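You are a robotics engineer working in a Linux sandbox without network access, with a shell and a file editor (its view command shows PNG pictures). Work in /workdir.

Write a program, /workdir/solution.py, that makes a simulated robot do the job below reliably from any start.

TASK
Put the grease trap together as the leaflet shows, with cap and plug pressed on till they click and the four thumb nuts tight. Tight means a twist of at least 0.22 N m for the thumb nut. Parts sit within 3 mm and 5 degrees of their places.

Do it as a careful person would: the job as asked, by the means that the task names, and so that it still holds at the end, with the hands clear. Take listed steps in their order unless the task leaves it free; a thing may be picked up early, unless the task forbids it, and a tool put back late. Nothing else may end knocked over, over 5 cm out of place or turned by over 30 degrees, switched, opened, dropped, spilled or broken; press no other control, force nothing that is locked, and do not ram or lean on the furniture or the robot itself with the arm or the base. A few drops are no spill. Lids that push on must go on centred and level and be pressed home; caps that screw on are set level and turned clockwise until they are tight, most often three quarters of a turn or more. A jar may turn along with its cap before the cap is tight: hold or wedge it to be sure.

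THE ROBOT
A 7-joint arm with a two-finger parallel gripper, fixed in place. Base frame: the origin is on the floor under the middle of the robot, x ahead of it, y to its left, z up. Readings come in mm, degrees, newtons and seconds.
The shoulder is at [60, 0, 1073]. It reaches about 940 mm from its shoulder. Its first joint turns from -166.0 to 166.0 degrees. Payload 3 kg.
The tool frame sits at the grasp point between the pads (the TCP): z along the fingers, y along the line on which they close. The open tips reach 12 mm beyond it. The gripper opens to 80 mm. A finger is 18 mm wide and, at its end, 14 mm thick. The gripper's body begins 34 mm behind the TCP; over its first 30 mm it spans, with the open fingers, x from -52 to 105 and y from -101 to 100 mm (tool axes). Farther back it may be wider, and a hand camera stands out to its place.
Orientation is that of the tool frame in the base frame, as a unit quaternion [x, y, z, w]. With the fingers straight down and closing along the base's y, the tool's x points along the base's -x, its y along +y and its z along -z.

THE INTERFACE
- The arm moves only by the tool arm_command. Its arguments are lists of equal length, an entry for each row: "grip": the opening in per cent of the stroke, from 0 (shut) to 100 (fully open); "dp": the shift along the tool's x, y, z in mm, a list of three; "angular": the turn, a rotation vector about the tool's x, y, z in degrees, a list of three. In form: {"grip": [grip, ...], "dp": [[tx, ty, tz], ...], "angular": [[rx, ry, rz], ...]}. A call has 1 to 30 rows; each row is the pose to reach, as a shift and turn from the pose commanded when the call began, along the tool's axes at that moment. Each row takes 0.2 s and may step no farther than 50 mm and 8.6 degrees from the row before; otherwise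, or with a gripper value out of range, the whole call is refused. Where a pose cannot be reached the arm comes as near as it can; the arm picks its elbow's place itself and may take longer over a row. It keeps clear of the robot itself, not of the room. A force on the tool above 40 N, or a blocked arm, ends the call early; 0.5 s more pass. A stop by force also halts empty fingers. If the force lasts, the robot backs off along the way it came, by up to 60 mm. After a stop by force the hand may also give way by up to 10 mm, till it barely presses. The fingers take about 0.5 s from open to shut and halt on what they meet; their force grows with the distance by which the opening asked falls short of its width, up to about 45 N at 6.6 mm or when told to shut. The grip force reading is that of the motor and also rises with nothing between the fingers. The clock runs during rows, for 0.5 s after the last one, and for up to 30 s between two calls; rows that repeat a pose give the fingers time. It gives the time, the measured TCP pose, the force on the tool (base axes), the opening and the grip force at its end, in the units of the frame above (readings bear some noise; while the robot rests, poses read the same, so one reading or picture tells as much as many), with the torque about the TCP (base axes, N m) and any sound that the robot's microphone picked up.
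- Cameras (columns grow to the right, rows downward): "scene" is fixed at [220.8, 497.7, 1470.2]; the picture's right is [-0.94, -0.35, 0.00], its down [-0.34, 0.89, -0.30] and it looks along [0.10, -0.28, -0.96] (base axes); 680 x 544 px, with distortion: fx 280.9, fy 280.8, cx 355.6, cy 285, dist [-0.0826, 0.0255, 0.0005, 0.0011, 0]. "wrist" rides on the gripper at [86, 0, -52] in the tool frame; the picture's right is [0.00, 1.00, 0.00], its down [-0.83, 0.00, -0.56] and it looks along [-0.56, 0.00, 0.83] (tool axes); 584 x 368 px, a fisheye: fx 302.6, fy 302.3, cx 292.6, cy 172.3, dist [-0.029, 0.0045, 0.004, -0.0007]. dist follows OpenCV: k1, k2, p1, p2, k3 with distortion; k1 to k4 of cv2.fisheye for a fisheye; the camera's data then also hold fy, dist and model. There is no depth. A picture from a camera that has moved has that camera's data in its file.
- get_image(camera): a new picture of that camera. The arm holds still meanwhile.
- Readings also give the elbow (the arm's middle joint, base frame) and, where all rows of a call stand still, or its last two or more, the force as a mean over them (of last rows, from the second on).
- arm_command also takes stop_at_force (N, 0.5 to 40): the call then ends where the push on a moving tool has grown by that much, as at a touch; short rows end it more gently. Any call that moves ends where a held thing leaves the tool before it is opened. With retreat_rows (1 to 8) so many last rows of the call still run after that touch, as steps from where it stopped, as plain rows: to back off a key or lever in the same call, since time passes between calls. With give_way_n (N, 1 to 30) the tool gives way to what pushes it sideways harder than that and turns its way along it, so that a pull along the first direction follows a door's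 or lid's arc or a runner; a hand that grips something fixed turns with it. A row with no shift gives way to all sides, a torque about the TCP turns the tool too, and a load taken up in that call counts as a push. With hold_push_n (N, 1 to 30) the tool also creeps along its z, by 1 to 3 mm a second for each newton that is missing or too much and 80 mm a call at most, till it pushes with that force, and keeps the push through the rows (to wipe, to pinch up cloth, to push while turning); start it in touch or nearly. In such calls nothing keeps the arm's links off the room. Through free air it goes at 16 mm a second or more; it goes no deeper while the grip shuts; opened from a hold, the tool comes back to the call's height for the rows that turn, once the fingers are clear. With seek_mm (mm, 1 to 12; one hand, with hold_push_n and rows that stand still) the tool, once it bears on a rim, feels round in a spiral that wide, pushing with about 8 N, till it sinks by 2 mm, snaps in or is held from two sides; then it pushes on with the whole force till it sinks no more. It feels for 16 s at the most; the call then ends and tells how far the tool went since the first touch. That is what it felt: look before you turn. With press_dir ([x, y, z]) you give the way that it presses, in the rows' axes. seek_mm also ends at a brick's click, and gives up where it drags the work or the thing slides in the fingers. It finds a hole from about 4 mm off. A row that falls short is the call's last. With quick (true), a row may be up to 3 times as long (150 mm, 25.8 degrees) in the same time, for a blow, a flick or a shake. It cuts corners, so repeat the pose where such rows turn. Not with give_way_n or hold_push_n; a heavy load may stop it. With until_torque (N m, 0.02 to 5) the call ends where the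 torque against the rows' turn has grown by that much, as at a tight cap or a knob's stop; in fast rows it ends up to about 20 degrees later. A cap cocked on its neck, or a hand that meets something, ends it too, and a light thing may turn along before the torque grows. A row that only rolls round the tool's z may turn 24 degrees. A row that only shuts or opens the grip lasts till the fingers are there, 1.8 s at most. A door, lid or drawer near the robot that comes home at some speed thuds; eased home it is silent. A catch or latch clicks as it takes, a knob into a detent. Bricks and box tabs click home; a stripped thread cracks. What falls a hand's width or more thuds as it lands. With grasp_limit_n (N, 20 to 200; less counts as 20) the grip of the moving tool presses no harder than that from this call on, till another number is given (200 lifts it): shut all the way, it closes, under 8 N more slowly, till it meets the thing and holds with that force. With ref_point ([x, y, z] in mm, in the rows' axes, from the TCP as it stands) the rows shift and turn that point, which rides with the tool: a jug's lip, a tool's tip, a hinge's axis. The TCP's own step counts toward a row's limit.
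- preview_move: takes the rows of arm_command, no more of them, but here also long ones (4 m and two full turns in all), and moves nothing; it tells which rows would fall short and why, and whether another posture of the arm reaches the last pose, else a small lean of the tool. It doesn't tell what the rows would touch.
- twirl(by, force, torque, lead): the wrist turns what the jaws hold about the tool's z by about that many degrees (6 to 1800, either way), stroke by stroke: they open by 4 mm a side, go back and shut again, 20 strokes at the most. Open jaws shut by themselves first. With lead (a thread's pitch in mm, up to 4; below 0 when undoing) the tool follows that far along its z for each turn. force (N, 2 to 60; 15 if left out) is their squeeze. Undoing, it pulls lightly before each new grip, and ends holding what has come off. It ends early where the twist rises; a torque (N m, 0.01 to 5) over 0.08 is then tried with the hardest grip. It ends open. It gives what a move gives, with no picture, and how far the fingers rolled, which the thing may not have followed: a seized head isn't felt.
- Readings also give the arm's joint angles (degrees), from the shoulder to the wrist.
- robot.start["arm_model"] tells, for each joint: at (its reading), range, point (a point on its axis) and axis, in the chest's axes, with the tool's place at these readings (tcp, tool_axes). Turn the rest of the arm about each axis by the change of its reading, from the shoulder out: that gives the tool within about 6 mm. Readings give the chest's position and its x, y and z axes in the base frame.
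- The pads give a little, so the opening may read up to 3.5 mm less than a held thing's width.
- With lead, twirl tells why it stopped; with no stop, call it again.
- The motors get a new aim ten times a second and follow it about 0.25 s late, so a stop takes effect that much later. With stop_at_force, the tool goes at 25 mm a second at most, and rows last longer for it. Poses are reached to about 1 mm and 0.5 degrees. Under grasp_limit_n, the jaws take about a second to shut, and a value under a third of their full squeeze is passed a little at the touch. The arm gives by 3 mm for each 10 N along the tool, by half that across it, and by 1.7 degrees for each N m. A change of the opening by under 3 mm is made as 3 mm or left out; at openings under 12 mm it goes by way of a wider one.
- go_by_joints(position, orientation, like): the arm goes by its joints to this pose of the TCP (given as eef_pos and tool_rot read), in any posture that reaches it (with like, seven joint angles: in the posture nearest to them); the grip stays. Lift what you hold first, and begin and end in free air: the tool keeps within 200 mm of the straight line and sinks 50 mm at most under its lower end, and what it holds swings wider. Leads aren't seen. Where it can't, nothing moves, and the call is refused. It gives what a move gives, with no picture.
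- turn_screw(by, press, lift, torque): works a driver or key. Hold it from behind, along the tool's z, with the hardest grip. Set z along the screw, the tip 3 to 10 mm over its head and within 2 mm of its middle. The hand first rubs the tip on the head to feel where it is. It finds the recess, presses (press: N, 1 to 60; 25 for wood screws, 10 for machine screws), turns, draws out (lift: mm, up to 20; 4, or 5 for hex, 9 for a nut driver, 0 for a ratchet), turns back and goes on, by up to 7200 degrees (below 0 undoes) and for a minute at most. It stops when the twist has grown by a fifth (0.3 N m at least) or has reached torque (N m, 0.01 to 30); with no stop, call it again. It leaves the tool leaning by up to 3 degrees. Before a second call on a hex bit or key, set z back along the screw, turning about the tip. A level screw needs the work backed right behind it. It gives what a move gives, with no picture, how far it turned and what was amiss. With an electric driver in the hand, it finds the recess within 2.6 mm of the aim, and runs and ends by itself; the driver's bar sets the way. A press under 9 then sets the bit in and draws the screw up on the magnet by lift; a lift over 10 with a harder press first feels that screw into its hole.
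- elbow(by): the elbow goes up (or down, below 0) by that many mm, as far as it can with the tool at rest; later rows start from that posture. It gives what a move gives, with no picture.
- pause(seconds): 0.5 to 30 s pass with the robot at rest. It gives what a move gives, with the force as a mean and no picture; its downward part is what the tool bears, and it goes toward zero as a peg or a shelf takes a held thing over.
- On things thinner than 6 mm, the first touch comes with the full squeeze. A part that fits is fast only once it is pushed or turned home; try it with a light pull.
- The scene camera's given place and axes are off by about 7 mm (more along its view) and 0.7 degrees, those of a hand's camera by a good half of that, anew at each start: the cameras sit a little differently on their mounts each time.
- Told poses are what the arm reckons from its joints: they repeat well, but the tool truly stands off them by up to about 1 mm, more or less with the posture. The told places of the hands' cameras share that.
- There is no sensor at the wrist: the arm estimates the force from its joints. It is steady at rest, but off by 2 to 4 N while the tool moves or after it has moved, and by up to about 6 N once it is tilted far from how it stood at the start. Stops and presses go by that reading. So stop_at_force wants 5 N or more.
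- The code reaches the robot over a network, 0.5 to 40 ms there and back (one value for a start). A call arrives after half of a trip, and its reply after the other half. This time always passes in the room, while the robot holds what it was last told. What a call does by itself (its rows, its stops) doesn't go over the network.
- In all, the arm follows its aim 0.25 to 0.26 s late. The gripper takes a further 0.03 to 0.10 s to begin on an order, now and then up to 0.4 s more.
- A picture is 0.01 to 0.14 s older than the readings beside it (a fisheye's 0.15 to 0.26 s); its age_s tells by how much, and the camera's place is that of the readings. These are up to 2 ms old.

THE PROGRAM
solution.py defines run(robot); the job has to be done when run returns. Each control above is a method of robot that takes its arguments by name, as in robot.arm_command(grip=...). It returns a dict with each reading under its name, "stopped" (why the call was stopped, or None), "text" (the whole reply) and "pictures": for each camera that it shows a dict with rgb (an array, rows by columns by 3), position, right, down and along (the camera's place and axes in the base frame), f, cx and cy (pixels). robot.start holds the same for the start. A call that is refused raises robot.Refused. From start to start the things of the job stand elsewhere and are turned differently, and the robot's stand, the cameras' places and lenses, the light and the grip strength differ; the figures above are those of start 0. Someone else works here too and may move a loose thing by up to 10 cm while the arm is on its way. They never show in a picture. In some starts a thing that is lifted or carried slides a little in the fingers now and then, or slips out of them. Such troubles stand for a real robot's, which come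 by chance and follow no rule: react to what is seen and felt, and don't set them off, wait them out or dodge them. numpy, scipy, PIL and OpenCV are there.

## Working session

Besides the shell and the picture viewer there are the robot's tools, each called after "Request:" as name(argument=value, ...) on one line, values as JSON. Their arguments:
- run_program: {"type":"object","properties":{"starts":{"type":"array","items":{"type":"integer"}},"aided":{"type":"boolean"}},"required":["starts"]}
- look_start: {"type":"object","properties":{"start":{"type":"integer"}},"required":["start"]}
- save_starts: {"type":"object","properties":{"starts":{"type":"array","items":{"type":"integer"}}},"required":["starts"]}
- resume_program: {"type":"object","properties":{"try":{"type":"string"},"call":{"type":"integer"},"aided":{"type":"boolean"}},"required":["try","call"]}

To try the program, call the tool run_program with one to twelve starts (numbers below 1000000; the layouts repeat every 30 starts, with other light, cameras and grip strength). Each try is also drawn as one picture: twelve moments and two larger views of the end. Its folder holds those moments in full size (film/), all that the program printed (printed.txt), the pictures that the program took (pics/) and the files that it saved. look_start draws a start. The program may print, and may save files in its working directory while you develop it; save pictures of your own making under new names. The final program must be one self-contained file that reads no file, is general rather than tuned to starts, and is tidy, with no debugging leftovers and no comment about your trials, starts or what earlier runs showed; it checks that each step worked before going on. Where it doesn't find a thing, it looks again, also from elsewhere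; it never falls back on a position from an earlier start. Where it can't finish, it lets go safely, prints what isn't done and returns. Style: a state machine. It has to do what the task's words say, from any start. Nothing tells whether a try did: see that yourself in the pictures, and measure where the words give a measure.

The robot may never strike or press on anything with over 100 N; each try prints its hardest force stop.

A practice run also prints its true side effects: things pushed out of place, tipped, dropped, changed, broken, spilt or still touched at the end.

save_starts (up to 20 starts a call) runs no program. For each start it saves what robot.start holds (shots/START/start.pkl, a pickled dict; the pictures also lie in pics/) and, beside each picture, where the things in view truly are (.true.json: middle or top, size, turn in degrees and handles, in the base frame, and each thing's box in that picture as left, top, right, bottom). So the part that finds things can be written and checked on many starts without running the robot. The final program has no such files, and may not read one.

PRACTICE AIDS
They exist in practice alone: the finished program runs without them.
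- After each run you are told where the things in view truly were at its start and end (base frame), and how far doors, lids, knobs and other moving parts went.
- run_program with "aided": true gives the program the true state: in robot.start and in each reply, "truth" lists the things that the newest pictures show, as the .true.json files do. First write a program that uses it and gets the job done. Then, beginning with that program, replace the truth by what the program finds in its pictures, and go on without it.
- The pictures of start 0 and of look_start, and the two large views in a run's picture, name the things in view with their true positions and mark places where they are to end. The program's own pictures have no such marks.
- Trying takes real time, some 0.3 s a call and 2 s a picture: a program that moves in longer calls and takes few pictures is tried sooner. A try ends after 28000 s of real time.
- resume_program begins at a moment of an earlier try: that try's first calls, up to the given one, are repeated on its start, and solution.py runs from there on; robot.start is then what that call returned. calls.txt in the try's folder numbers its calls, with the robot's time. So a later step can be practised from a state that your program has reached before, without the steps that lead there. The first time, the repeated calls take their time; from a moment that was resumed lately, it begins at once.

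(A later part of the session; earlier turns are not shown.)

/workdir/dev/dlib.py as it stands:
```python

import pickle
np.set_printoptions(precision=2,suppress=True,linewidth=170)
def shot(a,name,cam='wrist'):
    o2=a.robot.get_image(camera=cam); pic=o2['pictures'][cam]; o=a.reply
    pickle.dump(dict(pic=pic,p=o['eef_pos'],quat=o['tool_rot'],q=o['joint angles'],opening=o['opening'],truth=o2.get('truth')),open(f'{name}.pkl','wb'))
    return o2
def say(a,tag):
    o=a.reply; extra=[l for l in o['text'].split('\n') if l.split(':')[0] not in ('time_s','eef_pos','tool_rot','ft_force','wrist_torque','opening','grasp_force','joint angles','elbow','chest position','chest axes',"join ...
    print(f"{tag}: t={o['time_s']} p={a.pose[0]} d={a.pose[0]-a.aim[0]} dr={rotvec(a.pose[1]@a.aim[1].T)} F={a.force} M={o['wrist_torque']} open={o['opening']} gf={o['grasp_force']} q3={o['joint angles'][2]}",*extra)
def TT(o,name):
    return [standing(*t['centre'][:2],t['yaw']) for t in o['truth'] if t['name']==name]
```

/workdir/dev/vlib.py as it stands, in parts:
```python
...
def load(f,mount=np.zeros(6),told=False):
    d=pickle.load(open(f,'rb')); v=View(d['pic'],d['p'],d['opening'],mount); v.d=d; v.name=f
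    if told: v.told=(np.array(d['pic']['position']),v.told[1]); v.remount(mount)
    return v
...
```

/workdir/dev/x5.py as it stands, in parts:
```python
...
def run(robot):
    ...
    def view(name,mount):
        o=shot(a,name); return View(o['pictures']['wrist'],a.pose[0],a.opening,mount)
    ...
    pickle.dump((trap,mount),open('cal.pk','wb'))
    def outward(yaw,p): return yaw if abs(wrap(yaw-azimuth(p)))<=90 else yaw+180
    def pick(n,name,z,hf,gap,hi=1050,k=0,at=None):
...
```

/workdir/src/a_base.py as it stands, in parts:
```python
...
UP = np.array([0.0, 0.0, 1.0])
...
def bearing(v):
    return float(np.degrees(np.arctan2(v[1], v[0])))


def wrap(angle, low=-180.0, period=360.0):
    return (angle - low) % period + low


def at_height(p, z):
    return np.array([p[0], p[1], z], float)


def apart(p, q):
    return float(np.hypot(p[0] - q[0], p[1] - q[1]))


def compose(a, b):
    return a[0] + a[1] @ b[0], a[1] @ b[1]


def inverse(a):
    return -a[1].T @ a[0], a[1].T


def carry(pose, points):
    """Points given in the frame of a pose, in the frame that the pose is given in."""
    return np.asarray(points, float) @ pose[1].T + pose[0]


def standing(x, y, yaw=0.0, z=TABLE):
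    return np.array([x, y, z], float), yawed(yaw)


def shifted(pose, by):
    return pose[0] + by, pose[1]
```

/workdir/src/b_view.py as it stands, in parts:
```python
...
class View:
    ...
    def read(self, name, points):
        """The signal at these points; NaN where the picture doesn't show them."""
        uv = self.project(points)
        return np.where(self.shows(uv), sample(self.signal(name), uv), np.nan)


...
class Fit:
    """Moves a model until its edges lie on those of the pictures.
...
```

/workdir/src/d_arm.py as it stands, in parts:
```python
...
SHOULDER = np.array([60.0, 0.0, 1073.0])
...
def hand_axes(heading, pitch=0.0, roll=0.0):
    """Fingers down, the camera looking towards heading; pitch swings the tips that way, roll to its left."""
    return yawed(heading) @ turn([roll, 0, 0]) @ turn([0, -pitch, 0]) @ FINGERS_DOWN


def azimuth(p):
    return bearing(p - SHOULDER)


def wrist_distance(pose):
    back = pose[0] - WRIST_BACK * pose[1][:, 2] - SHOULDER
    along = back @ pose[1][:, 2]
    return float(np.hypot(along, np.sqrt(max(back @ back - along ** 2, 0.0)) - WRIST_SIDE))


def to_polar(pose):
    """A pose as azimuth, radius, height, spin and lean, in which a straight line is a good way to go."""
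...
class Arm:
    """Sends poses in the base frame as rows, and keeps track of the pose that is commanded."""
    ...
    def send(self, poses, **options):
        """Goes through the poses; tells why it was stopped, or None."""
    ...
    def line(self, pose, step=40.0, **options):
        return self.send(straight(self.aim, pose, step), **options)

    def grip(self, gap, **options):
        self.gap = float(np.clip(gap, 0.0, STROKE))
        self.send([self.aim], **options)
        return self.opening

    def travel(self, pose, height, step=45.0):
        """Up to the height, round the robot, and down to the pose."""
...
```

View /workdir/tmp/a.png

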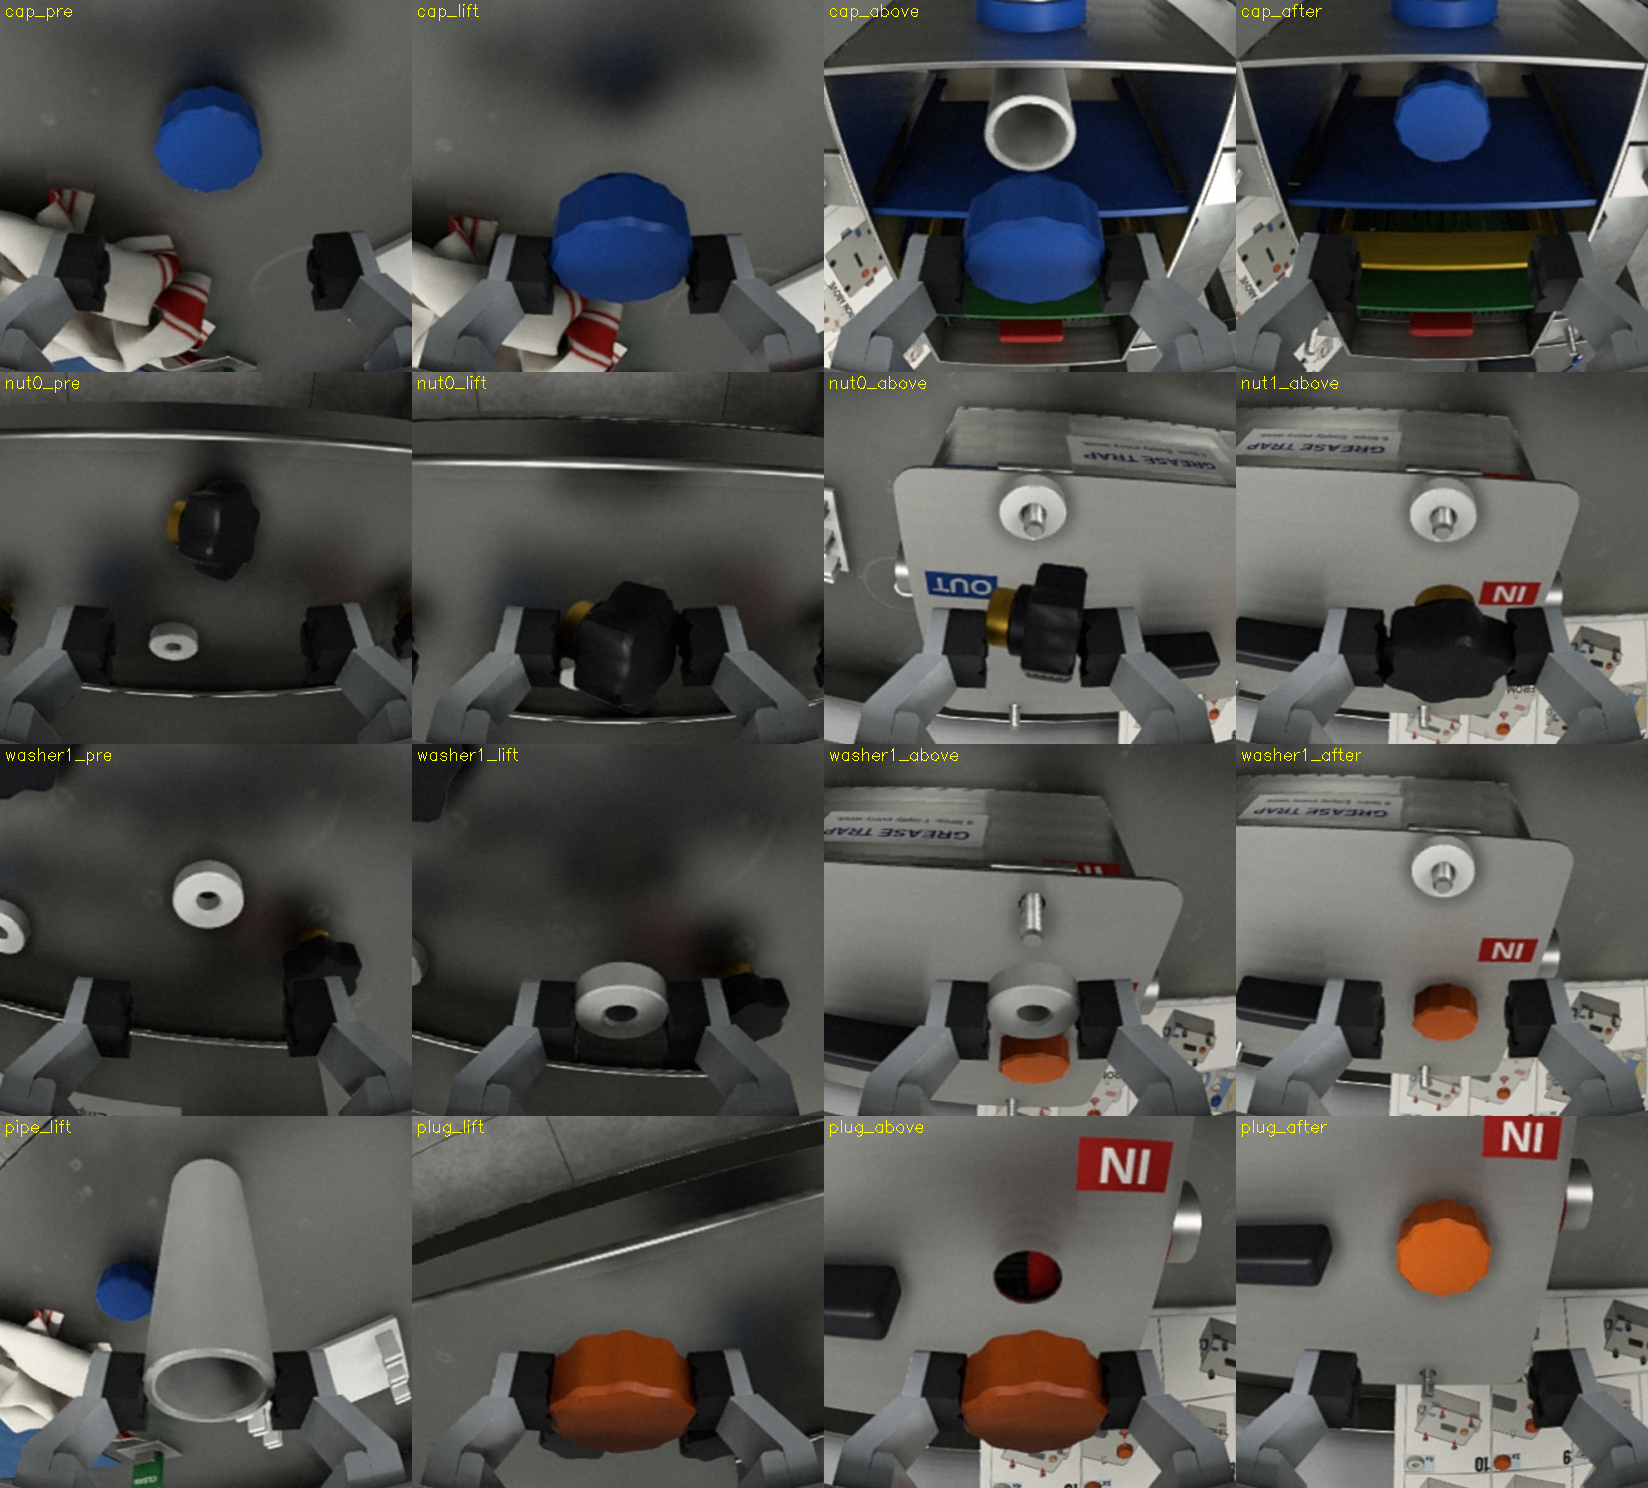

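```bash
cd /workdir && awk '$2>200 && $2<216 || $2>268 && $2<280' runs/010_start36/calls.txt; cat > dev/x6.py <<'E'
def run(robot):
    a=Arm(robot); a.gap=0
    trap=standing(459.09,459.77,-44.93)
    p=a.pose; say(a,'start')
    a.grip(0)
    top=carry(trap,(99,0,145+12+3))
    a.line((top,p[1]),15); a.send([a.aim]*2); say(a,'above')
    for k in range(10):
        a.line(shifted(a.aim,-UP*1.5),0.8); a.send([a.aim]*2); say(a,'press'); print(a.reply['text'].split('\n')[-2:], list(a.reply.keys()) if k==0 else '')
        if a.force[2]>33: break
    a.line(shifted(a.aim,UP*70),20); o=shot(a,'after'); print([t for t in o['truth'] if 'pipe' in t['name']])
E
cat src/a_base.py src/b_view.py src/d_arm.py dev/dlib.py dev/x6.py > solution.py
```

```text
129 201.5 s arm_command
130 202.6 s arm_command
131 202.6 s get_image
132 203.4 s arm_command
133 204.9 s arm_command
134 205.8 s arm_command
135 205.9 s get_image
136 207.2 s arm_command
137 208.8 s arm_command
138 212.3 s arm_command
139 213.0 s arm_command
140 214.6 s arm_command
141 215.5 s arm_command
142 215.5 s get_image
176 269.0 s arm_command
177 270.1 s arm_command
178 270.2 s get_image
179 273.0 s arm_command
180 274.3 s arm_command
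181 275.8 s arm_command
182 276.8 s arm_command
183 276.8 s get_image
```

Request:
resume_program(try="runs/010_start36", call=134, aided=true)

```text
start 36: the program ran to its end; ended at 230 s after 25 calls; force stops 0; side effects: none; picture: runs/011_start36/film.png
truly, at the start (base frame, mm): grease trap middle [460.0, 460.0, 828.0], turned -45.0 degrees; screen plate middle [776.0, 273.0, 817.0], turned -49.0 degrees; weir plate middle [718.0, 223.0, 817.0], turned -49.0 degrees; scum plate middle [747.0, 248.0, 817.0], turned -49.0 degrees; strainer basket middle [593.0, 203.0, 779.0], turned 41.0 degrees; dip pipe middle [560.0, 98.0, 799.0], turned -68.0 degrees; trap lid middle [150.0, 703.0, 756.0], turned -116.0 degrees; nylon washer middle [280.0, 320.0, 744.0], turned 134.0 degrees; nylon washer middle [298.0, 365.0, 744.0], turned 28.0 degrees; nylon washer middle [386.0, 330.0, 744.0], turned 153.0 degrees; nylon washer middle [697.0, 407.0, 744.0], turned 38.0 degrees; pipe cap middle [650.0, 60.0, 753.0], turned -43.0 degrees; sampling plug middle [399.0, 170.0, 752.0], turned -50.0 degrees; thumb nut middle [276.0, 417.0, 753.0], turned 124.0 degrees; thumb nut middle [317.0, 280.0, 753.0], turned 23.0 degrees; thumb nut middle [451.0, 248.0, 753.0], turned 142.0 degrees
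truly, at the end (base frame, mm): grease trap middle [460.0, 460.0, 828.0], turned -45.0 degrees; screen plate middle [426.0, 492.0, 818.0], turned 45.0 degrees; weir plate middle [464.0, 455.0, 818.0], turned 45.0 degrees; scum plate middle [500.0, 419.0, 818.0], turned 45.0 degrees; strainer basket middle [393.0, 526.0, 845.0], turned 135.0 degrees; dip pipe middle [530.0, 390.0, 807.0], turned 56.0 degrees; trap lid middle [150.0, 703.0, 756.0], turned -116.0 degrees; nylon washer middle [280.0, 320.0, 744.0], turned 134.0 degrees; nylon washer middle [298.0, 365.0, 744.0], turned 28.0 degrees; nylon washer middle [386.0, 330.0, 744.0], turned 153.0 degrees; nylon washer middle [697.0, 407.0, 744.0], turned 38.0 degrees; pipe cap middle [530.0, 390.0, 870.0], turned 87.0 degrees; sampling plug middle [399.0, 170.0, 752.0], turned -50.0 degrees; thumb nut middle [276.0, 417.0, 753.0], turned 124.0 degrees; thumb nut middle [317.0, 280.0, 753.0], turned 23.0 degrees; thumb nut middle [451.0, 248.0, 753.0], turned 142.0 degrees
9, 3.83]
['chest position: [-0.1, 0.1, 1073.2]', 'chest axes: [[1.0, 0.0, 0.0001], [0.0, 1.0, 0.0], [-0.0001, 0.0, 1.0]]'] 
press: t=216.9 p=[528.8 390.5 897.1] d=[-0.38  0.65  3.1 ] dr=[0.19 0.17 0.04] F=[-2.3  2.   7.5] M=[-0.06, -0.05, 0.16] open=0.0 gf=25.4 q3=-2.5 mean force: [-2.32, 1.9, 7.42]
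['chest position: [-0.1, 0.0, 1073.2]', 'chest axes: [[1.0, 0.0, 0.0001], [0.0, 1.0, 0.0001], [-0.0001, -0.0001, 1.0]]'] 
press: t=218.8 p=[528.8 391.3 896.9] d=[-0.38  1.45  4.4 ] dr=[0.3  0.13 0.04] F=[-2.6  1.6  9.4] M=[-0.1, -0.01, 0.17] open=0.0 gf=25.8 q3=-2.5 mean force: [-2.61, 1.6, 9.34]
['chest position: [-0.2, 0.0, 1073.2]', 'chest axes: [[1.0, 0.0, 0.0002], [0.0, 1.0, 0.0001], [-0.0002, -0.0001, 1.0]]'] 
press: t=220.7 p=[528.7 391.4 896.9] d=[-0.48  1.55  5.9 ] dr=[0.3  0.13 0.04] F=[-2.9  1.6 11. ] M=[-0.12, 0.01, 0.18] open=0.0 gf=25.3 q3=-2.5 mean force: [-2.83, 1.49, 11.05]
['chest position: [-0.2, 0.0, 1073.2]', 'chest axes: [[1.0, 0.0, 0.0002], [0.0, 1.0, 0.0001], [-0.0002, -0.0001, 1.0]]'] 
press: t=222.5 p=[528.9 391.8 896.8] d=[-0.28  1.95  7.3 ] dr=[0.26 0.02 0.04] F=[-3.5  0.9 14.7] M=[-0.14, 0.01, 0.17] open=0.0 gf=26.1 q3=-2.5 mean force: [-3.47, 0.97, 14.76]
['chest position: [-0.3, -0.1, 1073.2]', 'chest axes: [[1.0, 0.0, 0.0003], [0.0, 1.0, 0.0002], [-0.0003, -0.0002, 1.0]]'] 
press: t=224.4 p=[529.1 391.5 896.7] d=[-0.08  1.65  8.7 ] dr=[ 0.36 -0.02  0.  ] F=[-3.7  1.7 16.4] M=[-0.11, 0.06, 0.22] open=0.0 gf=25.8 q3=-2.4 mean force: [-3.69, 1.58, 16.34]
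['chest position: [-0.3, -0.1, 1073.2]', 'chest axes: [[1.0, 0.0, 0.0003], [0.0, 1.0, 0.0002], [-0.0003, -0.0002, 1.0]]'] 
press: t=226.3 p=[529.3 392.  895.9] d=[0.12 2.15 9.4 ] dr=[0.24 0.27 0.04] F=[-4.8  1.2 18.6] M=[-0.14, 0.22, 0.21] open=0.0 gf=26.4 q3=-2.3 mean force: [-4.91, 1.22, 18.44]
['chest position: [-0.4, -0.1, 1073.2]', 'chest axes: [[1.0, 0.0, 0.0004], [0.0, 1.0, 0.0002], [-0.0004, -0.0002, 1.0]]'] 
press: t=228.1 p=[529.2 392.  895.9] d=[ 0.02  2.15 10.9 ] dr=[0.34 0.23 0.04] F=[-4.7  1.2 19.7] M=[-0.13, 0.22, 0.2] open=0.0 gf=26.2 q3=-2.3 mean force: [-4.95, 1.26, 19.75]
['chest position: [-0.4, -0.1, 1073.2]', 'chest axes: [[1.0, 0.0, 0.0004], [0.0, 1.0, 0.0002], [-0.0004, -0.0002, 1.0]]'] 
[{'name': 'dip pipe', 'centre': [530.0, 390.0, 807.0], 'size': [36.0, 36.0, 118.0], 'yaw': 56.0, 'tilt': 0, 'foot_top_z': [748.0, 866.0]}, {'name': 'pipe cap', 'centre': [530.0, 390.0, 870.0], 'size': [40.0, 40.0, 26.0], 'yaw': 87.0, 'tilt': 0, 'foot_top_z': [857.0, 883.0]}]
```

```bash
cd /workdir && grep -i -c 'click\|sound' runs/011_start36/printed.txt runs/010_start36/printed.txt; head -4 runs/011_start36/printed.txt | cut -c1-700; ls runs/011_start36
```

```text
runs/011_start36/printed.txt:0
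runs/010_start36/printed.txt:0
start: t=205.8 p=[530.1 389.7 957.8] d=[0. 0. 0.] dr=[0. 0. 0.] F=[-0.4  1.2 -1.4] M=[-0.08, -0.05, 0.22] open=49.9 gf=0.1 q3=-3.5 mean force: [-0.54, 0.98, -1.46]
above: t=209.4 p=[529.2 390.4 900.5] d=[0.02 0.55 0.5 ] dr=[0. 0. 0.] F=[-1.2  1.1  0.9] M=[-0.11, -0.17, 0.06] open=0.0 gf=25.8 q3=-2.7 mean force: [-1.05, 0.98, 0.9]
press: t=211.3 p=[529.1 390.3 899.1] d=[-0.08  0.45  0.6 ] dr=[0. 0. 0.] F=[-1.3  1.3  1.3] M=[-0.14, -0.11, 0.14] open=0.0 gf=25.9 q3=-2.7 mean force: [-1.19, 1.17, 1.28]
['chest position: [0.0, 0.1, 1073.2]', 'chest axes: [[1.0, 0.0, 0.0], [0.0, 1.0, 0.0], [0.0, 0.0, 1.0]]'] ['stopped', 'text', 'time_s', 'eef_pos', 'tool_rot', 'ft_force', 'mean force', 'wrist_torque', 'opening', 'grasp_force', 'joint angles', 'elbow', "joints allow a turn about the tool's z of", 'chest position', 'chest axes', 'truth', 'pictures']
after.pkl
calls.txt
film
film.png
pics
printed.txt
solution.py
```

```bash
cd /workdir && cat >> dev/dlib.py <<'E'
_read=Arm.read
def _read2(self,o):
    r=_read(self,o); ex=[l for l in o['text'].split('\n') if l.split(':')[0] not in ('time_s','eef_pos','tool_rot','ft_force','wrist_torque','opening','grasp_force','joint angles','elbow','chest position','chest axes','mean force','stops so far',"joints allow a turn about the tool's z of") and 'as much as was asked' not in l]
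    if ex: print('   >>',o['time_s'],self.pose[0],self.force,ex,[k for k in o if k not in ('stopped','text','time_s','eef_pos','tool_rot','ft_force','mean force','wrist_torque','opening','grasp_force','joint angles','elbow',"joints allow a turn about the tool's z of",'chest position','chest axes','truth','pictures')])
    return r
Arm.read=_read2
def say(a,tag):
    o=a.reply; print(f"{tag}: t={o['time_s']} p={a.pose[0]} d={a.pose[0]-a.aim[0]} F={a.force} Mz={o['wrist_torque'][2]} open={o['opening']} {'STOP' if o['stopped'] else ''}")
E
cat > dev/x6.py <<'E'
def run(robot):
    a=Arm(robot); a.gap=0
    trap=standing(459.09,459.77,-44.93)
    p=a.pose; say(a,'start')
    a.grip(0)
    top=carry(trap,(99,0,145+12+3))
    a.line((top,p[1]),15); a.send([a.aim]*2); say(a,'above')
    a.send([a.aim]*10,hold_push_n=30); say(a,'push')
    a.send([a.aim]*10,hold_push_n=30); say(a,'push')
    a.line(shifted(a.aim,UP*70),20); o=shot(a,'after'); print([(t['centre'],t['foot_top_z']) for t in o['truth'] if 'pipe' in t['name']])
E
cat src/a_base.py src/b_view.py src/d_arm.py dev/dlib.py dev/x6.py > solution.py
```

```text
(no output)
```

Request:
resume_program(try="runs/010_start36", call=134, aided=true)

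```text
start 36: the program ran to its end; ended at 216 s after 7 calls; force stops 0; side effects: none; picture: runs/012_start36/film.png
truly, at the start (base frame, mm): grease trap middle [460.0, 460.0, 828.0], turned -45.0 degrees; screen plate middle [776.0, 273.0, 817.0], turned -49.0 degrees; weir plate middle [718.0, 223.0, 817.0], turned -49.0 degrees; scum plate middle [747.0, 248.0, 817.0], turned -49.0 degrees; strainer basket middle [593.0, 203.0, 779.0], turned 41.0 degrees; dip pipe middle [560.0, 98.0, 799.0], turned -68.0 degrees; trap lid middle [150.0, 703.0, 756.0], turned -116.0 degrees; nylon washer middle [280.0, 320.0, 744.0], turned 134.0 degrees; nylon washer middle [298.0, 365.0, 744.0], turned 28.0 degrees; nylon washer middle [386.0, 330.0, 744.0], turned 153.0 degrees; nylon washer middle [697.0, 407.0, 744.0], turned 38.0 degrees; pipe cap middle [650.0, 60.0, 753.0], turned -43.0 degrees; sampling plug middle [399.0, 170.0, 752.0], turned -50.0 degrees; thumb nut middle [276.0, 417.0, 753.0], turned 124.0 degrees; thumb nut middle [317.0, 280.0, 753.0], turned 23.0 degrees; thumb nut middle [451.0, 248.0, 753.0], turned 142.0 degrees
truly, at the end (base frame, mm): grease trap middle [460.0, 460.0, 828.0], turned -45.0 degrees; screen plate middle [426.0, 492.0, 818.0], turned 45.0 degrees; weir plate middle [464.0, 455.0, 818.0], turned 45.0 degrees; scum plate middle [500.0, 419.0, 818.0], turned 45.0 degrees; strainer basket middle [393.0, 526.0, 845.0], turned 135.0 degrees; dip pipe middle [530.0, 390.0, 807.0], turned 56.0 degrees; trap lid middle [150.0, 703.0, 756.0], turned -116.0 degrees; nylon washer middle [280.0, 320.0, 744.0], turned 134.0 degrees; nylon washer middle [298.0, 365.0, 744.0], turned 28.0 degrees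; nylon washer middle [386.0, 330.0, 744.0], turned 153.0 degrees; nylon washer middle [697.0, 407.0, 744.0], turned 38.0 degrees; pipe cap middle [530.0, 390.0, 870.0], turned 87.0 degrees; sampling plug middle [399.0, 170.0, 752.0], turned -50.0 degrees; thumb nut middle [276.0, 417.0, 753.0], turned 124.0 degrees; thumb nut middle [317.0, 280.0, 753.0], turned 23.0 degrees; thumb nut middle [451.0, 248.0, 753.0], turned 142.0 degrees
start: t=205.8 p=[530.1 389.7 957.8] d=[0. 0. 0.] F=[-0.4  1.2 -1.4] Mz=0.22 open=49.9 
above: t=209.4 p=[528.8 390.2 900.6] d=[-0.38  0.35  0.6 ] F=[-1.   1.2  1.3] Mz=0.01 open=0.0 
   >> 212.0 [529.1 392.6 895.9] [-6.8  0.  28.3] ['heard: snap'] ['heard']
push: t=212.0 p=[529.1 392.6 895.9] d=[0. 0. 0.] F=[-6.8  0.  28.3] Mz=0.25 open=0.0 
push: t=214.5 p=[529.3 392.5 895.9] d=[0. 0. 0.] F=[-7.7 -0.2 30. ] Mz=0.33 open=0.0 
[([530.0, 390.0, 807.0], [748.0, 866.0]), ([530.0, 390.0, 870.0], [857.0, 883.0])]
```

```bash
cd /workdir && cat > dev/tl.py <<'E'
import json,glob,numpy as np
def layout(n):
    L=[];seen=set()
    for f in sorted(glob.glob(f'/workdir/shots/{n%30}/pics/*.true.json')):
        d=json.load(open(f))
        for t in [v for v in d.values() if isinstance(v,list)][0]:
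            k=(t['name'],tuple(t['centre']))
            if k not in seen: seen.add(k); L.append(t)
    return L
E
python3 - <<'E'
exec(open('dev/vlib.py').read()); exec(open('dev/tl.py').read())
print(json.load(open('shots/0/pics/000_scene.true.json')).keys())
A=[]
for n in range(30):
    L=layout(n); t=[t for t in L if t['name']=='grease trap'][0]; T=standing(*t['centre'][:2],t['yaw'])
    rs=[apart(carry(T,(x,y,0)),SHOULDER) for x in (-80,80) for y in (-98,98)]
    az=[azimuth(np.array(t['centre'])) for t in L if 'leaf' not in t['name']]; rr=[apart(t['centre'],SHOULDER) for t in L if 'leaf' not in t['name']]
    lf=[np.r_[carry(inverse(T),t['centre']),wrap(t['yaw']-bearing(T[1][:,0]))].round() for t in L if 'leaf' in t['name']]
    print(n,'studs %.0f-%.0f'%(min(rs),max(rs)),'sock %.0f'%apart(carry(T,(99,0,0)),SHOULDER),'trap az %.0f rel yaw %.0f'%(azimuth(T[0]),wrap(t['yaw']-azimuth(T[0]))),'az %.0f..%.0f r %.0f..%.0f'%(min(az),max(az),min(rr),max(rr)),len(L),*lf)
E
```

```text
dict_keys(['time_s', 'things'])
0 studs 636-808 sock 617 trap az 51 rel yaw 176 az 12..84 r 397..778 16
1 studs 583-821 sock 673 trap az 65 rel yaw -110 az 25..89 r 435..827 16
2 studs 619-850 sock 713 trap az 60 rel yaw -105 az 20..90 r 496..857 16
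3 studs 628-794 sock 606 trap az 46 rel yaw 178 az 4..84 r 443..763 16
4 studs 589-828 sock 679 trap az 66 rel yaw -111 az 25..93 r 419..861 16
5 studs 566-771 sock 665 trap az 48 rel yaw -94 az 8..80 r 422..856 16
6 studs 511-717 sock 611 trap az 49 rel yaw -94 az 6..83 r 379..766 16
7 studs 524-757 sock 617 trap az 61 rel yaw -107 az 16..87 r 427..813 16
8 studs 521-756 sock 613 trap az 62 rel yaw -108 az 18..98 r 390..769 16
9 studs 404-613 sock 523 trap az 37 rel yaw -84 az -12..78 r 327..788 16
10 studs 616-815 sock 715 trap az 47 rel yaw -92 az 10..77 r 479..888 16
11 studs 524-756 sock 618 trap az 61 rel yaw -106 az 20..91 r 414..805 16
12 studs 544-751 sock 643 trap az 45 rel yaw -95 az 4..74 r 419..880 16
13 studs 471-722 sock 550 trap az 33 rel yaw -122 az -14..61 r 298..817 16
14 studs 566-792 sock 662 trap az 60 rel yaw -103 az 13..85 r 426..781 16
15 studs 614-831 sock 711 trap az 53 rel yaw -99 az 14..79 r 465..834 16
16 studs 564-761 sock 666 trap az 44 rel yaw -89 az 10..78 r 447..828 16
17 studs 505-720 sock 603 trap az 52 rel yaw -98 az 10..89 r 372..788 16
18 studs 571-797 sock 666 trap az 57 rel yaw -103 az 19..85 r 427..860 16
19 studs 551-800 sock 634 trap az 73 rel yaw -118 az 30..96 r 379..862 16
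20 studs 611-824 sock 709 trap az 52 rel yaw -97 az 13..82 r 492..837 16
21 studs 522-757 sock 615 trap az 63 rel yaw -108 az 8..92 r 411..781 16
22 studs 566-794 sock 661 trap az 59 rel yaw -104 az 11..86 r 425..847 16
23 studs 408-626 sock 539 trap az 34 rel yaw -80 az -13..76 r 284..761 16
24 studs 511-717 sock 611 trap az 49 rel yaw -94 az 5..78 r 359..782 16
25 studs 633-827 sock 629 trap az 39 rel yaw -169 az -2..75 r 430..840 16
26 studs 510-743 sock 603 trap az 60 rel yaw -107 az 13..90 r 419..826 16
27 studs 571-803 sock 664 trap az 61 rel yaw -106 az 24..90 r 428..834 16
28 studs 576-812 sock 668 trap az 64 rel yaw -108 az 22..90 r 442..843 16
29 studs 549-767 sock 647 trap az 9 rel yaw -99 az -30..40 r 427..767 16
```

View /workdir/start0/pics/000_scene.png

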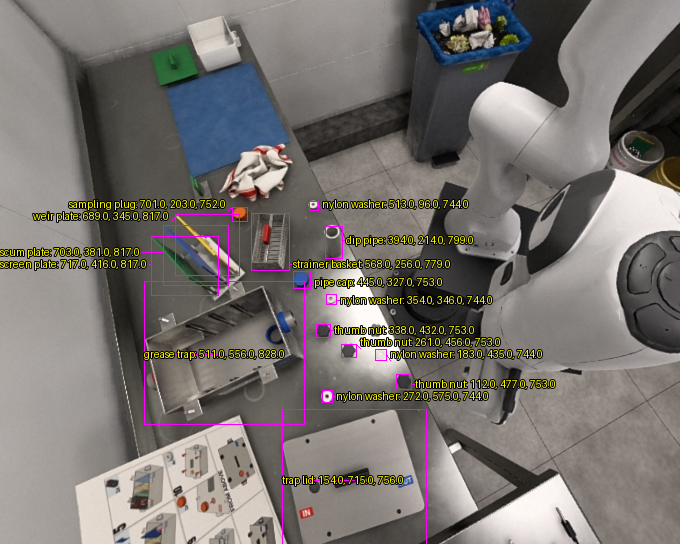

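```bash
cd /workdir && awk '$2>380 && $2<455' runs/010_start36/calls.txt; cat > dev/x7.py <<'E'
def run(robot):
    a=Arm(robot); a.gap=0
    c=a.pose[0].copy(); az=azimuth(c); z=[c[2]]
    def nut(tag):
        o=a.robot.get_image(camera='wrist'); print('   ',tag,[(t['centre'],t['foot_top_z'],t['yaw'],t['tilt']) for t in o['truth'] if (t['name']=='thumb nut' and t['centre'][2]>912) or t['name']=='grease trap'])
    def arc(h0,h1,pitch,step,dz,**k):
        n=int(np.ceil(abs(h1-h0)/step)); P=[(at_height(c,z[0]+dz*i/n),hand_axes(az+h0+(h1-h0)*i/n,pitch)) for i in range(1,n+1)]
        z[0]+=dz; return a.send(P+P[-1:],**k)
    def spin(): return to_polar(a.pose)[3]
    s=arc(0,-90,0,15,-.3,until_torque=.3); say(a,'first'); nut('')
    for k in range(12):
        a.grip(46); arc(spin(),170,0,22,0); a.grip(0); m0=a.reply['wrist_torque'][2]
        s=arc(170,-90,0,13,-260/360*1.25,until_torque=.3); say(a,f'stroke {k} m0 {m0} spin {spin():.0f}')
        if s: break
    nut('tight'); a.send([a.aim]*3); say(a,'rest')
    a.grip(46); say(a,'open'); arc(spin(),150,0,22,0); a.grip(0); a.send([a.aim]*3); say(a,'regrip'); h=150
    for k in range(16):
        arc(h,h-4,0,2,0); h-=4; a.send([a.aim]*2); print(h,'%.1f'%spin(),a.reply['wrist_torque'],a.force)
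        if k%5==4: nut(k)
E
cat src/a_base.py src/b_view.py src/d_arm.py dev/dlib.py dev/x7.py > solution.py
```

```text
255 380.8 s arm_command
256 380.8 s get_image
257 383.4 s arm_command
258 384.5 s arm_command
259 384.5 s get_image
260 452.5 s twirl
261 452.5 s get_image
```

Request:
resume_program(try="runs/010_start36", call=258, aided=true)

```text
start 36: the program crashed; ended at 475 s after 1 calls; force stops 3, the hardest at 213 N; side effects: none; picture: runs/013_start36/film.png
truly, at the start (base frame, mm): grease trap middle [460.0, 460.0, 828.0], turned -45.0 degrees; screen plate middle [776.0, 273.0, 817.0], turned -49.0 degrees; weir plate middle [718.0, 223.0, 817.0], turned -49.0 degrees; scum plate middle [747.0, 248.0, 817.0], turned -49.0 degrees; strainer basket middle [593.0, 203.0, 779.0], turned 41.0 degrees; dip pipe middle [560.0, 98.0, 799.0], turned -68.0 degrees; trap lid middle [150.0, 703.0, 756.0], turned -116.0 degrees; nylon washer middle [280.0, 320.0, 744.0], turned 134.0 degrees; nylon washer middle [298.0, 365.0, 744.0], turned 28.0 degrees; nylon washer middle [386.0, 330.0, 744.0], turned 153.0 degrees; nylon washer middle [697.0, 407.0, 744.0], turned 38.0 degrees; pipe cap middle [650.0, 60.0, 753.0], turned -43.0 degrees; sampling plug middle [399.0, 170.0, 752.0], turned -50.0 degrees; thumb nut middle [276.0, 417.0, 753.0], turned 124.0 degrees; thumb nut middle [317.0, 280.0, 753.0], turned 23.0 degrees; thumb nut middle [451.0, 248.0, 753.0], turned 142.0 degrees
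truly, at the end (base frame, mm): grease trap middle [458.0, 458.0, 828.0], turned -46.0 degrees; trap lid middle [458.0, 459.0, 909.0], turned -46.0 degrees; nylon washer middle [443.0, 333.0, 902.0], turned 125.0 degrees; nylon washer middle [332.0, 448.0, 902.0], turned 19.0 degrees; nylon washer middle [386.0, 330.0, 744.0], turned 153.0 degrees; nylon washer middle [697.0, 407.0, 744.0], turned 38.0 degrees; sampling plug middle [397.0, 523.0, 904.0], turned -32.0 degrees; thumb nut middle [276.0, 417.0, 753.0], turned 124.0 degrees; thumb nut middle [323.0, 252.0, 757.0], turned 61.0 degrees; thumb nut middle [427.0, 244.0, 757.0], turned 101.0 degrees; thumb nut middle [474.0, 186.0, 753.0], turned 62.0 degrees; grease trap leaflet middle [467.0, 827.0, 873.0], turned -47.0 degrees
Traceback (most recent call last):
  File "solution.py", line 464, in run
    s=arc(0,-90,0,15,-.3,until_torque=.3); say(a,'first'); nut('')
  File "solution.py", line 462, in arc
    z[0]+=dz; return a.send(P+P[-1:],**k)
                     ~~~~~~^^^^^^^^^^^^^^
  File "solution.py", line 408, in send
    reply = self.read(self.robot.arm_command(
                      ~~~~~~~~~~~~~~~~~~~~~~^
Refused: row 1 steps farther than a row can; nothing moved
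```

```bash
cd /workdir && cat runs/013_start36/printed.txt | cut -c1-220 | head -40
```

```text
Traceback (most recent call last):
  File "solution.py", line 464, in run
    s=arc(0,-90,0,15,-.3,until_torque=.3); say(a,'first'); nut('')
  File "solution.py", line 462, in arc
    z[0]+=dz; return a.send(P+P[-1:],**k)
                     ~~~~~~^^^^^^^^^^^^^^
  File "solution.py", line 408, in send
    reply = self.read(self.robot.arm_command(
                      ~~~~~~~~~~~~~~~~~~~~~~^
Refused: row 1 steps farther than a row can; nothing moved
```

```bash
cd /workdir && python3 - <<'E'
exec(open('dev/vlib.py').read()); exec(open('dev/tl.py').read())
for n in (2,15,4):
    L=layout(n); t=[t for t in L if t['name']=='grease trap'][0]; T=standing(*t['centre'][:2],t['yaw'])
    for t in L:
        if 'nut' in t['name'] or 'washer' in t['name'] or 'lid' in t['name']:
            print(n,t['name'],t['centre'][:2],'r %.0f'%apart(t['centre'],SHOULDER),carry(inverse(T),t['centre'])[:2].round(),'nn %.0f'%min(apart(t['centre'],u['centre']) for u in L if u is not t),'%.0f'%wrap(t['yaw']-azimuth(np.array(t['centre']))) if 'lid' in t['name'] else '')
for p in (0,8,12,16,20,24):
    print(p,[ '%.0f'%max(r for r in range(700,950) if wrist_distance((np.array([60+r,0,933.]),hand_axes(h,p)))<=716.5) for h in (0,30,45,60)])
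E
```

```text
2 trap lid [184.0, 848.0] r 857 [-320.  -20.] nn 220 141
2 nylon washer [237.0, 528.0] r 557 [ -56. -209.] nn 67 
2 nylon washer [298.0, 555.0] r 604 [ -32. -146.] nn 67 
2 nylon washer [156.0, 630.0] r 637 [-185. -194.] nn 71 
2 nylon washer [389.0, 462.0] r 567 [  98. -148.] nn 82 
2 thumb nut [217.0, 593.0] r 613 [-116. -177.] nn 68 
2 thumb nut [64.0, 664.0] r 664 [-274. -235.] nn 98 
2 thumb nut [307.0, 466.0] r 527 [  37. -203.] nn 82 
15 trap lid [211.0, 753.0] r 768 [-327.  -79.] nn 194 147
15 nylon washer [489.0, 374.0] r 569 [ 139. -143.] nn 104 
15 nylon washer [602.0, 222.0] r 586 [ 327. -167.] nn 77 
15 nylon washer [495.0, 260.0] r 507 [ 225. -217.] nn 70 
15 nylon washer [408.0, 308.0] r 465 [ 130. -247.] nn 99 
15 thumb nut [287.0, 498.0] r 547 [ -91. -202.] nn 73 
15 thumb nut [261.0, 566.0] r 601 [-158. -173.] nn 73 
15 thumb nut [345.0, 440.0] r 524 [  -9. -200.] nn 82 
4 trap lid [19.0, 797.0] r 798 [-344. -127.] nn 197 -130
4 nylon washer [201.0, 531.0] r 549 [ -27. -187.] nn 78 
4 nylon washer [310.0, 387.0] r 461 [ 152. -211.] nn 71 
4 nylon washer [138.0, 625.0] r 630 [-138. -165.] nn 74 
4 nylon washer [279.0, 510.0] r 555 [  43. -146.] nn 62 
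4 thumb nut [209.0, 848.0] r 861 [-245.   43.] nn 197 
4 thumb nut [126.0, 552.0] r 556 [ -95. -225.] nn 74 
4 thumb nut [312.0, 458.0] r 523 [ 103. -160.] nn 62 
0 ['801', '801', '801', '801']
8 ['830', '826', '821', '815']
12 ['844', '838', '831', '822']
16 ['857', '849', '841', '829']
20 ['869', '860', '849', '835']
24 ['880', '870', '858', '841']
```

```bash
cd /workdir && python3 - <<'E'
s=open('dev/x5.py').read()
head=s[:s.index("    def outward(")]
open('dev/x7.py','w').write(head+'''
    def pick(name,k,z,hf,pitch,gap):
        t=TT(S,name)[k]
        for j in range(2):
            a.gap=gap; a.travel((at_height(t[0],z+50),hand_axes(hf(t),pitch)),1000 if j==0 else 0); o=shot(a,f'{name}{k}_pre')
            c=TT(o,name); t2=min(c,key=lambda c:apart(c[0],t[0])) if c else t
            if apart(t2[0],t[0])<2 or apart(t2[0],t[0])>110: break
            print('MOVED',name,t2[0]-t[0]); t=t2
        a.line((at_height(t[0],z),hand_axes(hf(t),pitch)),15); a.send([a.aim]*2); a.grip(0); held=compose(inverse(a.pose),t)
        a.line(shifted(a.aim,UP*30),10); a.send([a.aim]*3); shot(a,f'{name}{k}_lift'); return t,held
    def put(name,p,h,pitch,held):
        ax=hand_axes(h,pitch); g=(p-ax@held[0],ax)
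        a.travel(shifted(g,UP*30),1000); shot(a,name+'_above'); a.line(shifted(g,UP*-3),2,stop_at_force=6); a.send([a.aim]*3); say(a,name+' down'); print('   over goal',a.pose[0]-g[0]); shot(a,name+'_down')
    def leave(gap): a.grip(gap); a.line(shifted(a.aim,UP*50),20)
    t,held=pick('trap lid',0,764,lambda t:bearing(t[1][:,0])+180,0,35); v=view('lid_hand',mount)
    f=Fit([v],lid_model,shifted(t,UP*30),(5,5,3,2,2,3)); held=compose(inverse(a.pose),f.pose); goal=compose(shifted(trap,UP*151),inverse(held))
    a.travel(shifted(goal,UP*40),1000); a.line(shifted(goal,-UP*4),3,stop_at_force=7); say(a,'lid'); leave(35)
    def nut(tag,c):
        o=shot(a,'n'+tag); print('   ',tag,[(t['centre'],t['foot_top_z'],t['yaw'],t['tilt']) for t in o['truth'] if (t['name']=='thumb nut' and apart(t['centre'],c)<40) or t['name']=='grease trap'])
    for (x,y),w,n,pitch,(lo,hi),step in (((80,-98),3,2,0,(-90,170),13),((-80,98),2,0,16,(-40,40),6)):
        c=carry(trap,(x,y,157)); azc=azimuth(c)
        t,held=pick('nylon washer',w,754+pitch*.12,lambda t:azimuth(t[0]),pitch,40); put(f'w{w}',c,azc,pitch,held); leave(36)
        t,held=pick('thumb nut',n,762,lambda t:azimuth(t[0]),pitch,50); put(f'n{n}',c+UP*15,azc+hi,pitch,held)
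        z=[a.pose[0][2]-.5]
        def arc(h0,h1,step,dz,**k):
            n=max(1,int(np.ceil(abs(h1-h0)/step))); P=[(at_height(c,z[0]+dz*i/n),hand_axes(azc+h0+(h1-h0)*i/n,pitch)) for i in range(1,n+1)]
            z[0]+=dz; return a.send(P+P[-1:],**k)
        def spin(): return to_polar(a.pose)[3]
        for k in range(40):
            if k: a.grip(46); arc(spin(),hi,8 if pitch else 22,0); a.grip(0)
            m0=a.reply['wrist_torque'][2]
            s=arc(hi,lo,step,(lo-hi)/360*1.25,until_torque=.3); say(a,f'stroke {k} m0 {m0} spin {spin():.0f}')
            if k in (0,3): nut(f'{n}_{k}',c)
            if s: break
        nut(f'{n}_tight',c); a.send([a.aim]*3); say(a,'rest')
        a.grip(46); say(a,'open'); arc(spin(),hi,8,0); a.grip(0); a.send([a.aim]*3); say(a,'regrip'); h=hi
        for k in range(14):
            arc(h,h-4,2,0); h-=4; a.send([a.aim]*2); print(h,'%.1f'%spin(),a.reply['wrist_torque'],a.force)
            if k%7==6: nut(f'{n}_x{k}',c)
        leave(46)
''')
E
cat src/a_base.py src/b_view.py src/d_arm.py dev/dlib.py dev/x7.py > solution.py
```

```text
(no output)
```

Request:
run_program(starts=[45], aided=true)

```text
start 45: the program ran to its end; ended at 352 s after 224 calls; force stops 0; side effects: none; picture: runs/014_start45/film.png
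truly, at the start (base frame, mm): grease trap middle [495.0, 573.0, 828.0], turned -46.0 degrees; screen plate middle [756.0, 460.0, 817.0], turned -13.0 degrees; weir plate middle [739.0, 386.0, 817.0], turned -13.0 degrees; scum plate middle [747.0, 423.0, 817.0], turned -13.0 degrees; strainer basket middle [649.0, 283.0, 779.0], turned 41.0 degrees; dip pipe middle [608.0, 134.0, 799.0], turned -30.0 degrees; trap lid middle [211.0, 753.0, 756.0], turned -134.0 degrees; nylon washer middle [489.0, 374.0, 744.0], turned 127.0 degrees; nylon washer middle [602.0, 222.0, 744.0], turned -53.0 degrees; nylon washer middle [495.0, 260.0, 744.0], turned -85.0 degrees; nylon washer middle [408.0, 308.0, 744.0], turned 136.0 degrees; pipe cap middle [700.0, 171.0, 753.0], turned 48.0 degrees; sampling plug middle [529.0, 199.0, 752.0], turned -73.0 degrees; thumb nut middle [287.0, 498.0, 753.0], turned 151.0 degrees; thumb nut middle [261.0, 566.0, 753.0], turned -137.0 degrees; thumb nut middle [345.0, 440.0, 753.0], turned -27.0 degrees
truly, at the end (base frame, mm): grease trap middle [495.0, 573.0, 828.0], turned -46.0 degrees; screen plate middle [756.0, 460.0, 817.0], turned -13.0 degrees; weir plate middle [739.0, 386.0, 817.0], turned -13.0 degrees; scum plate middle [747.0, 423.0, 817.0], turned -13.0 degrees; strainer basket middle [649.0, 283.0, 779.0], turned 41.0 degrees; dip pipe middle [608.0, 134.0, 799.0], turned -30.0 degrees; trap lid middle [494.0, 572.0, 909.0], turned -46.0 degrees; nylon washer middle [489.0, 374.0, 744.0], turned 127.0 degrees; nylon washer middle [602.0, 222.0, 744.0], turned -53.0 degrees; nylon washer middle [508.0, 698.0, 902.0], turned -58.0 degrees; pipe cap middle [700.0, 171.0, 753.0], turned 48.0 degrees; sampling plug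 middle [529.0, 199.0, 752.0], turned -73.0 degrees; thumb nut middle [509.0, 698.0, 923.0], turned 29.0 degrees; thumb nut middle [261.0, 566.0, 753.0], turned -137.0 degrees; thumb nut middle [481.0, 447.0, 922.0], turned -28.0 degrees; thumb nut middle [402.0, 408.0, 753.0], turned 17.0 degrees
 d=[-0.61  0.27  0.53] F=[0.8 0.  0.6] Mz=-0.17 open=33.9 
stroke 3 m0 0.03 spin -40: t=257.3 p=[508.4 697.3 936.2] d=[-0.91 -0.13  0.81] F=[0.3 2.4 0.1] Mz=-0.03 open=34.6 
    0_3 [([495.0, 572.0, 828.0], [740.0, 916.0], -46.0, 0), ([509.0, 698.0, 925.0], [912.0, 938.0], -140.0, 0)]
stroke 4 m0 0.03 spin -40: t=266.1 p=[508.5 697.5 935.9] d=[-0.81  0.07  0.79] F=[ 0.5 -1.6  1.8] Mz=0.18 open=35.0 
stroke 5 m0 0.0 spin -40: t=274.2 p=[508.1 697.1 935.1] d=[-1.21 -0.33  0.27] F=[0.5 3.6 1.1] Mz=-0.06 open=33.9 
stroke 6 m0 -0.01 spin -40: t=284.0 p=[508.2 697.5 935.2] d=[-1.11  0.07  0.64] F=[1.2 2.4 0.4] Mz=-0.12 open=34.3 
stroke 7 m0 0.01 spin -40: t=293.1 p=[508.1 697.4 935. ] d=[-1.21 -0.03  0.72] F=[1.  1.1 1.5] Mz=0.01 open=34.6 
stroke 8 m0 -0.01 spin -40: t=301.4 p=[508.4 697.6 934.2] d=[-0.91  0.17  0.2 ] F=[1.3 1.6 1. ] Mz=0.02 open=33.9 
stroke 9 m0 0.06 spin -40: t=310.0 p=[508.  697.5 933.2] d=[-1.31  0.07 -0.52] F=[0.3 2.6 1. ] Mz=0.06 open=34.6 
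   >> 315.9 [508.8 697.3 933.9] [ 2.5 -0.8  0.8] ['stopped in row 4: the torque grew by the amount asked; the commanded pose is now the measured one'] ['stopped in row 4']
stroke 10 m0 -0.2 spin 26: t=315.9 p=[508.8 697.3 933.9] d=[0. 0. 0.] F=[ 2.5 -0.8  0.8] Mz=0.1 open=35.0 STOP
    0_tight [([495.0, 572.0, 828.0], [740.0, 916.0], -45.0, 0), ([509.0, 698.0, 924.0], [911.0, 937.0], 85.0, 0)]
rest: t=317.1 p=[508.8 697.3 933.9] d=[0. 0. 0.] F=[ 1.8 -0.2  0.3] Mz=0.1 open=35.0 
open: t=318.0 p=[508.8 697.3 933.8] d=[ 0.   0.  -0.1] F=[ 2.  -0.2  0.2] Mz=0.09 open=45.8 
regrip: t=321.2 p=[509.2 697.5 933.5] d=[-0.11  0.07  0.06] F=[0.7 0.6 1.3] Mz=0.04 open=33.9 
36 36.0 [-0.08, -0.05, -0.08] [ 1.3 -0.7  1.1]
32 32.3 [-0.16, 0.01, 0.06] [2.1 0.  0.6]
28 28.2 [0.03, 0.13, 0.02] [ 1.2 -0.6  1. ]
24 24.3 [-0.01, -0.1, -0.01] [ 1.3 -0.5  1.2]
20 20.2 [0.07, -0.1, 0.02] [ 1.  -1.5  1.3]
16 16.0 [-0.07, 0.04, -0.03] [ 1.6 -0.5  1.1]
12 12.3 [-0.02, -0.04, -0.15] [ 1.6 -0.9  1. ]
    0_x6 [([495.0, 573.0, 828.0], [740.0, 916.0], -46.0, 0), ([509.0, 698.0, 924.0], [911.0, 937.0], 57.0, 0)]
8 8.1 [0.12, 0.16, -0.07] [ 2.9 -1.2  1.3]
4 4.1 [-0.09, 0.0, -0.09] [ 1.7 -0.5  1.2]
0 0.2 [-0.07, -0.07, -0.13] [ 1.4 -0.8  1.5]
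-4 -3.8 [0.09, 0.02, -0.03] [ 1.6 -1.6  1.6]
-8 -8.1 [0.11, 0.09, -0.05] [ 1.5 -1.3  1.3]
-12 -11.8 [-0.01, 0.16, -0.02] [ 2.4 -0.3  1.5]
-16 -16.0 [-0.08, 0.28, -0.04] [2.1 0.4 0.8]
    0_x13 [([495.0, 573.0, 828.0], [740.0, 916.0], -46.0, 0), ([509.0, 698.0, 923.0], [910.0, 936.0], 29.0, 0)]
```

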